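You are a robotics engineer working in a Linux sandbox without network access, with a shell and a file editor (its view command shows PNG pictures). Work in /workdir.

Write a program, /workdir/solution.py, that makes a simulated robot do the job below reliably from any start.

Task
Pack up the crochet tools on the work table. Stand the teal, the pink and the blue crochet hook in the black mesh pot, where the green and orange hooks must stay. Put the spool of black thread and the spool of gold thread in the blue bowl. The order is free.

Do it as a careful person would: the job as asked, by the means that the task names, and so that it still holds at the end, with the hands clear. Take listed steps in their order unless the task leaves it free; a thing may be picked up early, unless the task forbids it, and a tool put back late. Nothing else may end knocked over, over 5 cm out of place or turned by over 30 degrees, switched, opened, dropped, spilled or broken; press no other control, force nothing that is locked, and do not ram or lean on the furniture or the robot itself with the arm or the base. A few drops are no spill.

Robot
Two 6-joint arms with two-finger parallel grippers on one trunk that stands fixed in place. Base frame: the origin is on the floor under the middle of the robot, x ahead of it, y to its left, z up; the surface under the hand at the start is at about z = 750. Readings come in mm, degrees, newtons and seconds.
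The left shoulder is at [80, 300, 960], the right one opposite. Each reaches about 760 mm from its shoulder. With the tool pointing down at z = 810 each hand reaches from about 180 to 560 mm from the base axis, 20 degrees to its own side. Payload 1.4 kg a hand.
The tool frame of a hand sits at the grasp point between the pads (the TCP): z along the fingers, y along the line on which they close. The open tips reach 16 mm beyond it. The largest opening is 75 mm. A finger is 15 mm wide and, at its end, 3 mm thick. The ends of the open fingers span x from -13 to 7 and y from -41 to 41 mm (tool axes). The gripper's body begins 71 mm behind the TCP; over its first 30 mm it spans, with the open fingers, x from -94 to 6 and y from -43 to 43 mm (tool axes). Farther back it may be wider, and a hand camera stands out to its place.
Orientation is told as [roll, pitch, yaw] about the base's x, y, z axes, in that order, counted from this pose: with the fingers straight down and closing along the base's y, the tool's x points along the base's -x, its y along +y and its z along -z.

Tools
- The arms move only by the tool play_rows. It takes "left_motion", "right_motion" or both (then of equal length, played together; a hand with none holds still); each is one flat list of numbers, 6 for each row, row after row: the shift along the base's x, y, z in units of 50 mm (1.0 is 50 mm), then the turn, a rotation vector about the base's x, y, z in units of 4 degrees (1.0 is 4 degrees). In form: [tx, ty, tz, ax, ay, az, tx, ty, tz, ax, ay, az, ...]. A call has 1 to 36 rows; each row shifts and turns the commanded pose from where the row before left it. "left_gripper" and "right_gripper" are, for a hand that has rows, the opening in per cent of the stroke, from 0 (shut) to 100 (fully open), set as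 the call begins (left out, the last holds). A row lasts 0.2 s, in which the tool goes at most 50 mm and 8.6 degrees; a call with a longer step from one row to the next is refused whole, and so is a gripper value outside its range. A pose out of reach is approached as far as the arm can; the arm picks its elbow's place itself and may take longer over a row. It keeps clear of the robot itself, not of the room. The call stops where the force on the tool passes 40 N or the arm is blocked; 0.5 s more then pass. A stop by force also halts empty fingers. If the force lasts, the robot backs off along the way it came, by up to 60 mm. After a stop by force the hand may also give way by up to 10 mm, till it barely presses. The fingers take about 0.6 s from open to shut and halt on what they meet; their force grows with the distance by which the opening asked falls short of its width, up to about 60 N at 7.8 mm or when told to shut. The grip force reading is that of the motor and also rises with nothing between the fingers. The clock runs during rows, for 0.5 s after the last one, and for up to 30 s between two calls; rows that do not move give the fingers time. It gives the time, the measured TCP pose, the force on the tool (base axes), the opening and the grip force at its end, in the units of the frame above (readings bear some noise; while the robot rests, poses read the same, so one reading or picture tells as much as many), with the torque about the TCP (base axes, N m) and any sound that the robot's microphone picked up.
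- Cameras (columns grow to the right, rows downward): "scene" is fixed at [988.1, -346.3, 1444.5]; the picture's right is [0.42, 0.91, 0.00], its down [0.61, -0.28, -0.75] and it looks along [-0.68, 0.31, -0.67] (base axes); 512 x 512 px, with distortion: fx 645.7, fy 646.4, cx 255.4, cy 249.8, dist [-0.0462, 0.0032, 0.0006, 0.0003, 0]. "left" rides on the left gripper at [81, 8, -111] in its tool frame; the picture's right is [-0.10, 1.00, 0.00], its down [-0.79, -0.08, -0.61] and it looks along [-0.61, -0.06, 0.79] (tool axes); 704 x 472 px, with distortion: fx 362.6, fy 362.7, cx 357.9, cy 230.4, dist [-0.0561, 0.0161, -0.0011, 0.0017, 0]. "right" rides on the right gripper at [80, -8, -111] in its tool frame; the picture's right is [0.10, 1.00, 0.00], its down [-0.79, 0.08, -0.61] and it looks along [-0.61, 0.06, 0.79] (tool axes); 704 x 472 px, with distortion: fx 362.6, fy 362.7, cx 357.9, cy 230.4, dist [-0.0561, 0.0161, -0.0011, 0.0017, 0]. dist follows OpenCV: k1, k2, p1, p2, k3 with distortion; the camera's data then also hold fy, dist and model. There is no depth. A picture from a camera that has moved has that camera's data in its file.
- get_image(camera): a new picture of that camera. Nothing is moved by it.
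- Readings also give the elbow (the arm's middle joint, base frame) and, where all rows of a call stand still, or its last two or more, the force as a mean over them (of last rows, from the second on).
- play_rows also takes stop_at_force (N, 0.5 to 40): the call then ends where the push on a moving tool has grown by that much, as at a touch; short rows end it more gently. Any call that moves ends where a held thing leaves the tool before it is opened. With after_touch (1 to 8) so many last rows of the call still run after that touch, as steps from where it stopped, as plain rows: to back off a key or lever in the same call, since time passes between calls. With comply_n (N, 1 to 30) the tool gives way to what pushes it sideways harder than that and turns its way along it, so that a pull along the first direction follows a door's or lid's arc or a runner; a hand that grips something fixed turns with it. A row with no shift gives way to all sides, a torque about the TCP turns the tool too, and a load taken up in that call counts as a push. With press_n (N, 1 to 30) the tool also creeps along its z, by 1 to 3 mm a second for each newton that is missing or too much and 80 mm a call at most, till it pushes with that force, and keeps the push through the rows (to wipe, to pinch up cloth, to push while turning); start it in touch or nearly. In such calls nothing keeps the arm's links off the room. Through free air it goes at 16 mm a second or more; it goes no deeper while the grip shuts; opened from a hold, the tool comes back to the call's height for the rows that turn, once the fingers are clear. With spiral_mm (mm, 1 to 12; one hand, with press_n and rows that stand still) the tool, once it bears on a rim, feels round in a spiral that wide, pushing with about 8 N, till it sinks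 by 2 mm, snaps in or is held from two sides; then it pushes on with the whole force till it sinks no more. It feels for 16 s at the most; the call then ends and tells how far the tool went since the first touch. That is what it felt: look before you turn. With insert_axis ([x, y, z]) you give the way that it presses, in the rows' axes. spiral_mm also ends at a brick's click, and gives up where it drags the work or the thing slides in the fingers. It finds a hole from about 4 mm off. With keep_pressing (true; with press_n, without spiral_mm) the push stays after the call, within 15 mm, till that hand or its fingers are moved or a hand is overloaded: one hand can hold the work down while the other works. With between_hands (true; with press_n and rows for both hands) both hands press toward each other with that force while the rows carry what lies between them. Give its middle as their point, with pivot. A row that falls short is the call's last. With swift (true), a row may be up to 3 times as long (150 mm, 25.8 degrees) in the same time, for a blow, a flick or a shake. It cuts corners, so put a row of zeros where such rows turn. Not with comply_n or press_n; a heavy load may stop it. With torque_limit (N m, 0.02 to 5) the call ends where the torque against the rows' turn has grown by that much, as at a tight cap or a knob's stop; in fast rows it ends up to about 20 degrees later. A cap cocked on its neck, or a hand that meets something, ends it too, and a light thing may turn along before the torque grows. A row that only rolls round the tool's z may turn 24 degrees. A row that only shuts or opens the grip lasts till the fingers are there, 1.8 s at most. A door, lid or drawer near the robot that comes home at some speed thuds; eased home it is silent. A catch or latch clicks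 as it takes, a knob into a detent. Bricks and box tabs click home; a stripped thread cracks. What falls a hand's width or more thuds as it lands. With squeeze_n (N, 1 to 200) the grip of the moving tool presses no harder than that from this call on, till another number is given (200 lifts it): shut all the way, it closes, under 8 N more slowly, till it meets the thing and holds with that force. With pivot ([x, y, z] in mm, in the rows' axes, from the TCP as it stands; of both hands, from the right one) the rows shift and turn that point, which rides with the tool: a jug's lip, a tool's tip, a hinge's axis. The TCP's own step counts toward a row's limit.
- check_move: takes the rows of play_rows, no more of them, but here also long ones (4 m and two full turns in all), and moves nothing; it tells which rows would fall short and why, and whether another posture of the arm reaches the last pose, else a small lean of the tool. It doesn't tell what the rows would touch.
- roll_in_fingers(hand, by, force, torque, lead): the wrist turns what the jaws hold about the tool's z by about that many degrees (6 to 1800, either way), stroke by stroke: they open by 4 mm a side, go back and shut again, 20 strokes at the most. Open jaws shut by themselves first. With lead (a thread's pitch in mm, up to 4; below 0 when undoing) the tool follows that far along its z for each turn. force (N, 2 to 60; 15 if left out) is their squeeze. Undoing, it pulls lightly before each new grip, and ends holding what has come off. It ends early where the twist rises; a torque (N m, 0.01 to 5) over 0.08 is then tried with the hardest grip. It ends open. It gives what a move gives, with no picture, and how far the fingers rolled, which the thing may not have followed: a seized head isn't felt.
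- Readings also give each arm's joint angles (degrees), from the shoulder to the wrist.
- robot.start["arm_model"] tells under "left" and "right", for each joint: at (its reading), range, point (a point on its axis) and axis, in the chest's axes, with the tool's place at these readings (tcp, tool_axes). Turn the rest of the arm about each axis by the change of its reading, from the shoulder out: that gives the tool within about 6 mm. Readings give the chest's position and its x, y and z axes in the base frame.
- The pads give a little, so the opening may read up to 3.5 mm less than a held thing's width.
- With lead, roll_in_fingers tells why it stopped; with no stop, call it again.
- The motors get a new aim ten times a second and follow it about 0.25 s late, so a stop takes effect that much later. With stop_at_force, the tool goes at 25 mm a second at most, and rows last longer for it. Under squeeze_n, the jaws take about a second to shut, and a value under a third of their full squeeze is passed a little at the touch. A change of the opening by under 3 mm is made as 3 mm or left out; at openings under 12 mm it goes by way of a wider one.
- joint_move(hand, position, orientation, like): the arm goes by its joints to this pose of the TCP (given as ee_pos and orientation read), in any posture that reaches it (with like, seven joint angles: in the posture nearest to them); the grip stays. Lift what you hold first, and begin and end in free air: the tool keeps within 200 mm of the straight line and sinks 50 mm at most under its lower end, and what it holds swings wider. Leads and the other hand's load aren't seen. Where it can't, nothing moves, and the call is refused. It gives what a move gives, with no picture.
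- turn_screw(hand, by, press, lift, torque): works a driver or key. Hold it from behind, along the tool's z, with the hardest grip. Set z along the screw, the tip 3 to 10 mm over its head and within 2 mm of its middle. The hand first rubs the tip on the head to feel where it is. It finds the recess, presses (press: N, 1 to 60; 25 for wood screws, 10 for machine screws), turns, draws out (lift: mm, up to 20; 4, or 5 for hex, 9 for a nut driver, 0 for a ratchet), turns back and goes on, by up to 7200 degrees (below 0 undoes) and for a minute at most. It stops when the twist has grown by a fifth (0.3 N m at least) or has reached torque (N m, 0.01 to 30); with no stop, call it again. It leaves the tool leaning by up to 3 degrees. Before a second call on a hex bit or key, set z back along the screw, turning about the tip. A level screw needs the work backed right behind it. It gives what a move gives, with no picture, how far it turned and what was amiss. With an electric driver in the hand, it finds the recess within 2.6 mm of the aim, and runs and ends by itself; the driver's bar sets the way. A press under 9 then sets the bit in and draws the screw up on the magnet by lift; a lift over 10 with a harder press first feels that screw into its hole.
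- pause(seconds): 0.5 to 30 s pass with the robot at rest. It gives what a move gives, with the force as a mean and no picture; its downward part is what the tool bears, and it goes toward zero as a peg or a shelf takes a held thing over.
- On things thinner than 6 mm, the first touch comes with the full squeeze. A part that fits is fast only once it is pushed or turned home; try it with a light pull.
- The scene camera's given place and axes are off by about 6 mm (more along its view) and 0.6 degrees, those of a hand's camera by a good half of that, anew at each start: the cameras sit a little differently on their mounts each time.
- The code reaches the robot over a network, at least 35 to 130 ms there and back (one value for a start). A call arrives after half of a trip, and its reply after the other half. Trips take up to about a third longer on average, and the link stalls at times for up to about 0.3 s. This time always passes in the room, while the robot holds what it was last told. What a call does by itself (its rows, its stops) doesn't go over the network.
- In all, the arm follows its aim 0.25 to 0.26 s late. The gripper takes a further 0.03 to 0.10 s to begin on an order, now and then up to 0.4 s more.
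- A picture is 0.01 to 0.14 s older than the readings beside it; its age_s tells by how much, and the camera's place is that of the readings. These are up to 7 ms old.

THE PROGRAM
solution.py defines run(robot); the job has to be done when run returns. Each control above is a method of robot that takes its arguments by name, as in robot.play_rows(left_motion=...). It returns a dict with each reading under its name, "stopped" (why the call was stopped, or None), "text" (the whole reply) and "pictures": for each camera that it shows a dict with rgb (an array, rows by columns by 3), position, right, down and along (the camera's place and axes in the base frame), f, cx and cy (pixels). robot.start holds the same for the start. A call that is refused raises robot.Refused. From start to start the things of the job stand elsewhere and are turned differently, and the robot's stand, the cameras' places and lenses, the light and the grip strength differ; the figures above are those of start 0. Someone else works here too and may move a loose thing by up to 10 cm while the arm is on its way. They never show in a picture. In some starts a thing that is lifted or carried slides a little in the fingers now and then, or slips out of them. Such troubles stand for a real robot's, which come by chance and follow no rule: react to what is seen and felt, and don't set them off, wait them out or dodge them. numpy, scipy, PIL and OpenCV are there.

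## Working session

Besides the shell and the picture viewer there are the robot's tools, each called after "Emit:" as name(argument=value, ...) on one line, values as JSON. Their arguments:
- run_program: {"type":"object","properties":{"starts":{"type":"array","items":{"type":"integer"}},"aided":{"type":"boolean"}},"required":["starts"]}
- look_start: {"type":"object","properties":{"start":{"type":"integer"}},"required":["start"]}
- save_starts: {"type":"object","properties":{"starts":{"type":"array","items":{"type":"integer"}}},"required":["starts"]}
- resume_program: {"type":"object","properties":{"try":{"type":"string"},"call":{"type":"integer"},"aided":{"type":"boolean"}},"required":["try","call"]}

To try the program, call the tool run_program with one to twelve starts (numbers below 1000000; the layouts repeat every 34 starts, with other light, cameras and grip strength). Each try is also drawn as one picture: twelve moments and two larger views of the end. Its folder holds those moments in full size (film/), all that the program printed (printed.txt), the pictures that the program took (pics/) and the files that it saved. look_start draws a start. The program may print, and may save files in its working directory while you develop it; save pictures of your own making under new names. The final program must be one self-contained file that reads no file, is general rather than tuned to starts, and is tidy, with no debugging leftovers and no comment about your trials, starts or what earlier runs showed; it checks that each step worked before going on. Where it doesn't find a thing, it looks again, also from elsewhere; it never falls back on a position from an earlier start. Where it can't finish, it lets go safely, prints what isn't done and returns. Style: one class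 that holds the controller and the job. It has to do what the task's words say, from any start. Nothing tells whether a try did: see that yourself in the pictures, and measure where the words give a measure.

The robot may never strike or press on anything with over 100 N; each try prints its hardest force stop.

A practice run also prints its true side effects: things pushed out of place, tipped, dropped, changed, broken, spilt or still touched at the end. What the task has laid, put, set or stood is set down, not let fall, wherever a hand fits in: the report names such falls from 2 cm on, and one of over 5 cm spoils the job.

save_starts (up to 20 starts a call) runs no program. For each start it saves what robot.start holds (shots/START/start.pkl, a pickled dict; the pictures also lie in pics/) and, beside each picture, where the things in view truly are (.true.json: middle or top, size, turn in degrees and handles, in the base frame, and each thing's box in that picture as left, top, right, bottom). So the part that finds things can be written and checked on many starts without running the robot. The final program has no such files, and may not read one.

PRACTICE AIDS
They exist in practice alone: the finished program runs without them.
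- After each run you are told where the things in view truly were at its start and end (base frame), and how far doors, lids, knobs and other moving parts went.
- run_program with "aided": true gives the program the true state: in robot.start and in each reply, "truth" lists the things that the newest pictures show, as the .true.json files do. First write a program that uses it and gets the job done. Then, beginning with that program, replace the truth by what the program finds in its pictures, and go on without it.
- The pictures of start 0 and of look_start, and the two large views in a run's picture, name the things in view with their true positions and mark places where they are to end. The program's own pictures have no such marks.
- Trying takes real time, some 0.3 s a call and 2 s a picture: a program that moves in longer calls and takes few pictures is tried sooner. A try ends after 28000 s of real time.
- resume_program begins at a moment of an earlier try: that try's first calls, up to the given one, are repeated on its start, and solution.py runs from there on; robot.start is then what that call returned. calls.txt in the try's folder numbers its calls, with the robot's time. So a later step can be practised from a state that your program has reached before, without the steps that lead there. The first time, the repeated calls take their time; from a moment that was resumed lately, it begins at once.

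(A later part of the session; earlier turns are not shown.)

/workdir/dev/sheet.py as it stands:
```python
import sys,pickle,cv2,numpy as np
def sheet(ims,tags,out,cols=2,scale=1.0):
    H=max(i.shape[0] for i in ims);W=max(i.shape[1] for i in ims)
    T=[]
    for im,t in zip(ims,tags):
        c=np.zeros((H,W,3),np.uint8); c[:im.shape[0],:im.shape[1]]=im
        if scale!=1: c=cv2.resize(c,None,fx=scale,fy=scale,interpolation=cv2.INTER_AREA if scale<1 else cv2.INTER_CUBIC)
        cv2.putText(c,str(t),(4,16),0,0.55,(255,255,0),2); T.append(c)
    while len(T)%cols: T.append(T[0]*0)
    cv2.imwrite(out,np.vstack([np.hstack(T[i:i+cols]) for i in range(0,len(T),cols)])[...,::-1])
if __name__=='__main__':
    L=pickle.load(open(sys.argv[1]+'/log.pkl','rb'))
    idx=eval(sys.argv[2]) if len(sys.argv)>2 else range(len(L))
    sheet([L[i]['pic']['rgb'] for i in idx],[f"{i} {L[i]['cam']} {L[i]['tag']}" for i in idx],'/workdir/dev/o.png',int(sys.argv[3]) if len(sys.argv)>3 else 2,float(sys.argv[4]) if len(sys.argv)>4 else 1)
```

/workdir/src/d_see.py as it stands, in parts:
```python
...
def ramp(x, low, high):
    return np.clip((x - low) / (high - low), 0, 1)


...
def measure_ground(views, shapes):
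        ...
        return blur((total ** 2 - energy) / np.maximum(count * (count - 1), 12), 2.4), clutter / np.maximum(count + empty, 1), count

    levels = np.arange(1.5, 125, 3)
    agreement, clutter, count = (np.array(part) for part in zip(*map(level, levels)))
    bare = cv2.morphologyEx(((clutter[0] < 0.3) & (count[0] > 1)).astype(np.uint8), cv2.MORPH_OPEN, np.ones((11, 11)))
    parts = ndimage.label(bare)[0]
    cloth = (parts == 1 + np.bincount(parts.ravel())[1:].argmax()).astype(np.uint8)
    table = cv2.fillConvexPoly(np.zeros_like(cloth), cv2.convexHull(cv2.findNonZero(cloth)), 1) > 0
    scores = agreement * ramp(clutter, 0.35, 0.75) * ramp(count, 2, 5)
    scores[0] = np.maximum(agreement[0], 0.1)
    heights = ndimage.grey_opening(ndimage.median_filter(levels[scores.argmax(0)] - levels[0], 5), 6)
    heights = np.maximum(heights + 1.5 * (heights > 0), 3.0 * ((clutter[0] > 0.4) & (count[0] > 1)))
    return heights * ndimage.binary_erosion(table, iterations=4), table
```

View /workdir/dev/o.png

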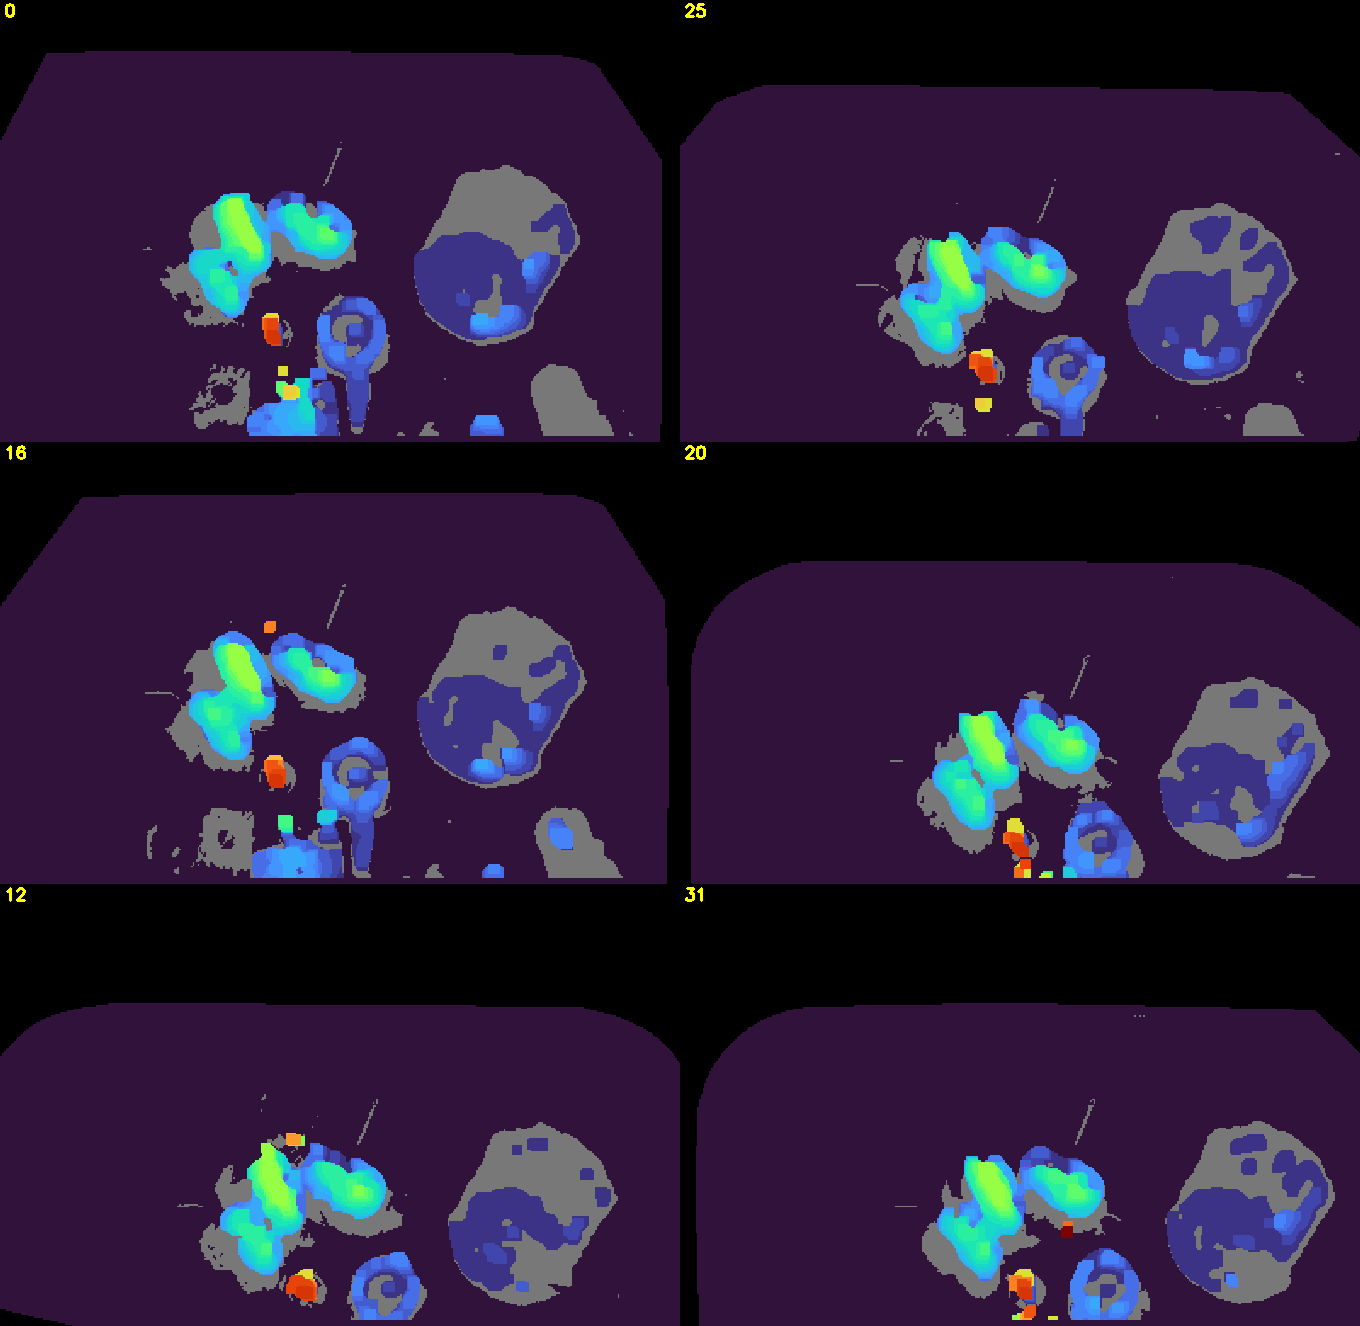

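```bash
cd /workdir && python - <<'EOF'
s=open('src/d_see.py').read()
s=s.replace("scores = agreement * ramp(clutter, 0.35, 0.75) * ramp(count, 2, 5)","scores = agreement * ramp(clutter, 0.35, 0.75) * ramp(count, 2, 5) - 0.08 * ramp(levels, 50, 80)[:, None, None]")
open('src/d_see.py','w').write(s)
EOF
python dev/v2.py "[7,15,16,8,12,31]" >/dev/null; python -c "
import cv2; im=cv2.imread('dev/o.png'); cv2.imwrite('dev/o.png',cv2.resize(im,None,fx=.6,fy=.6,interpolation=cv2.INTER_AREA))"
```

```text
(no output)
```

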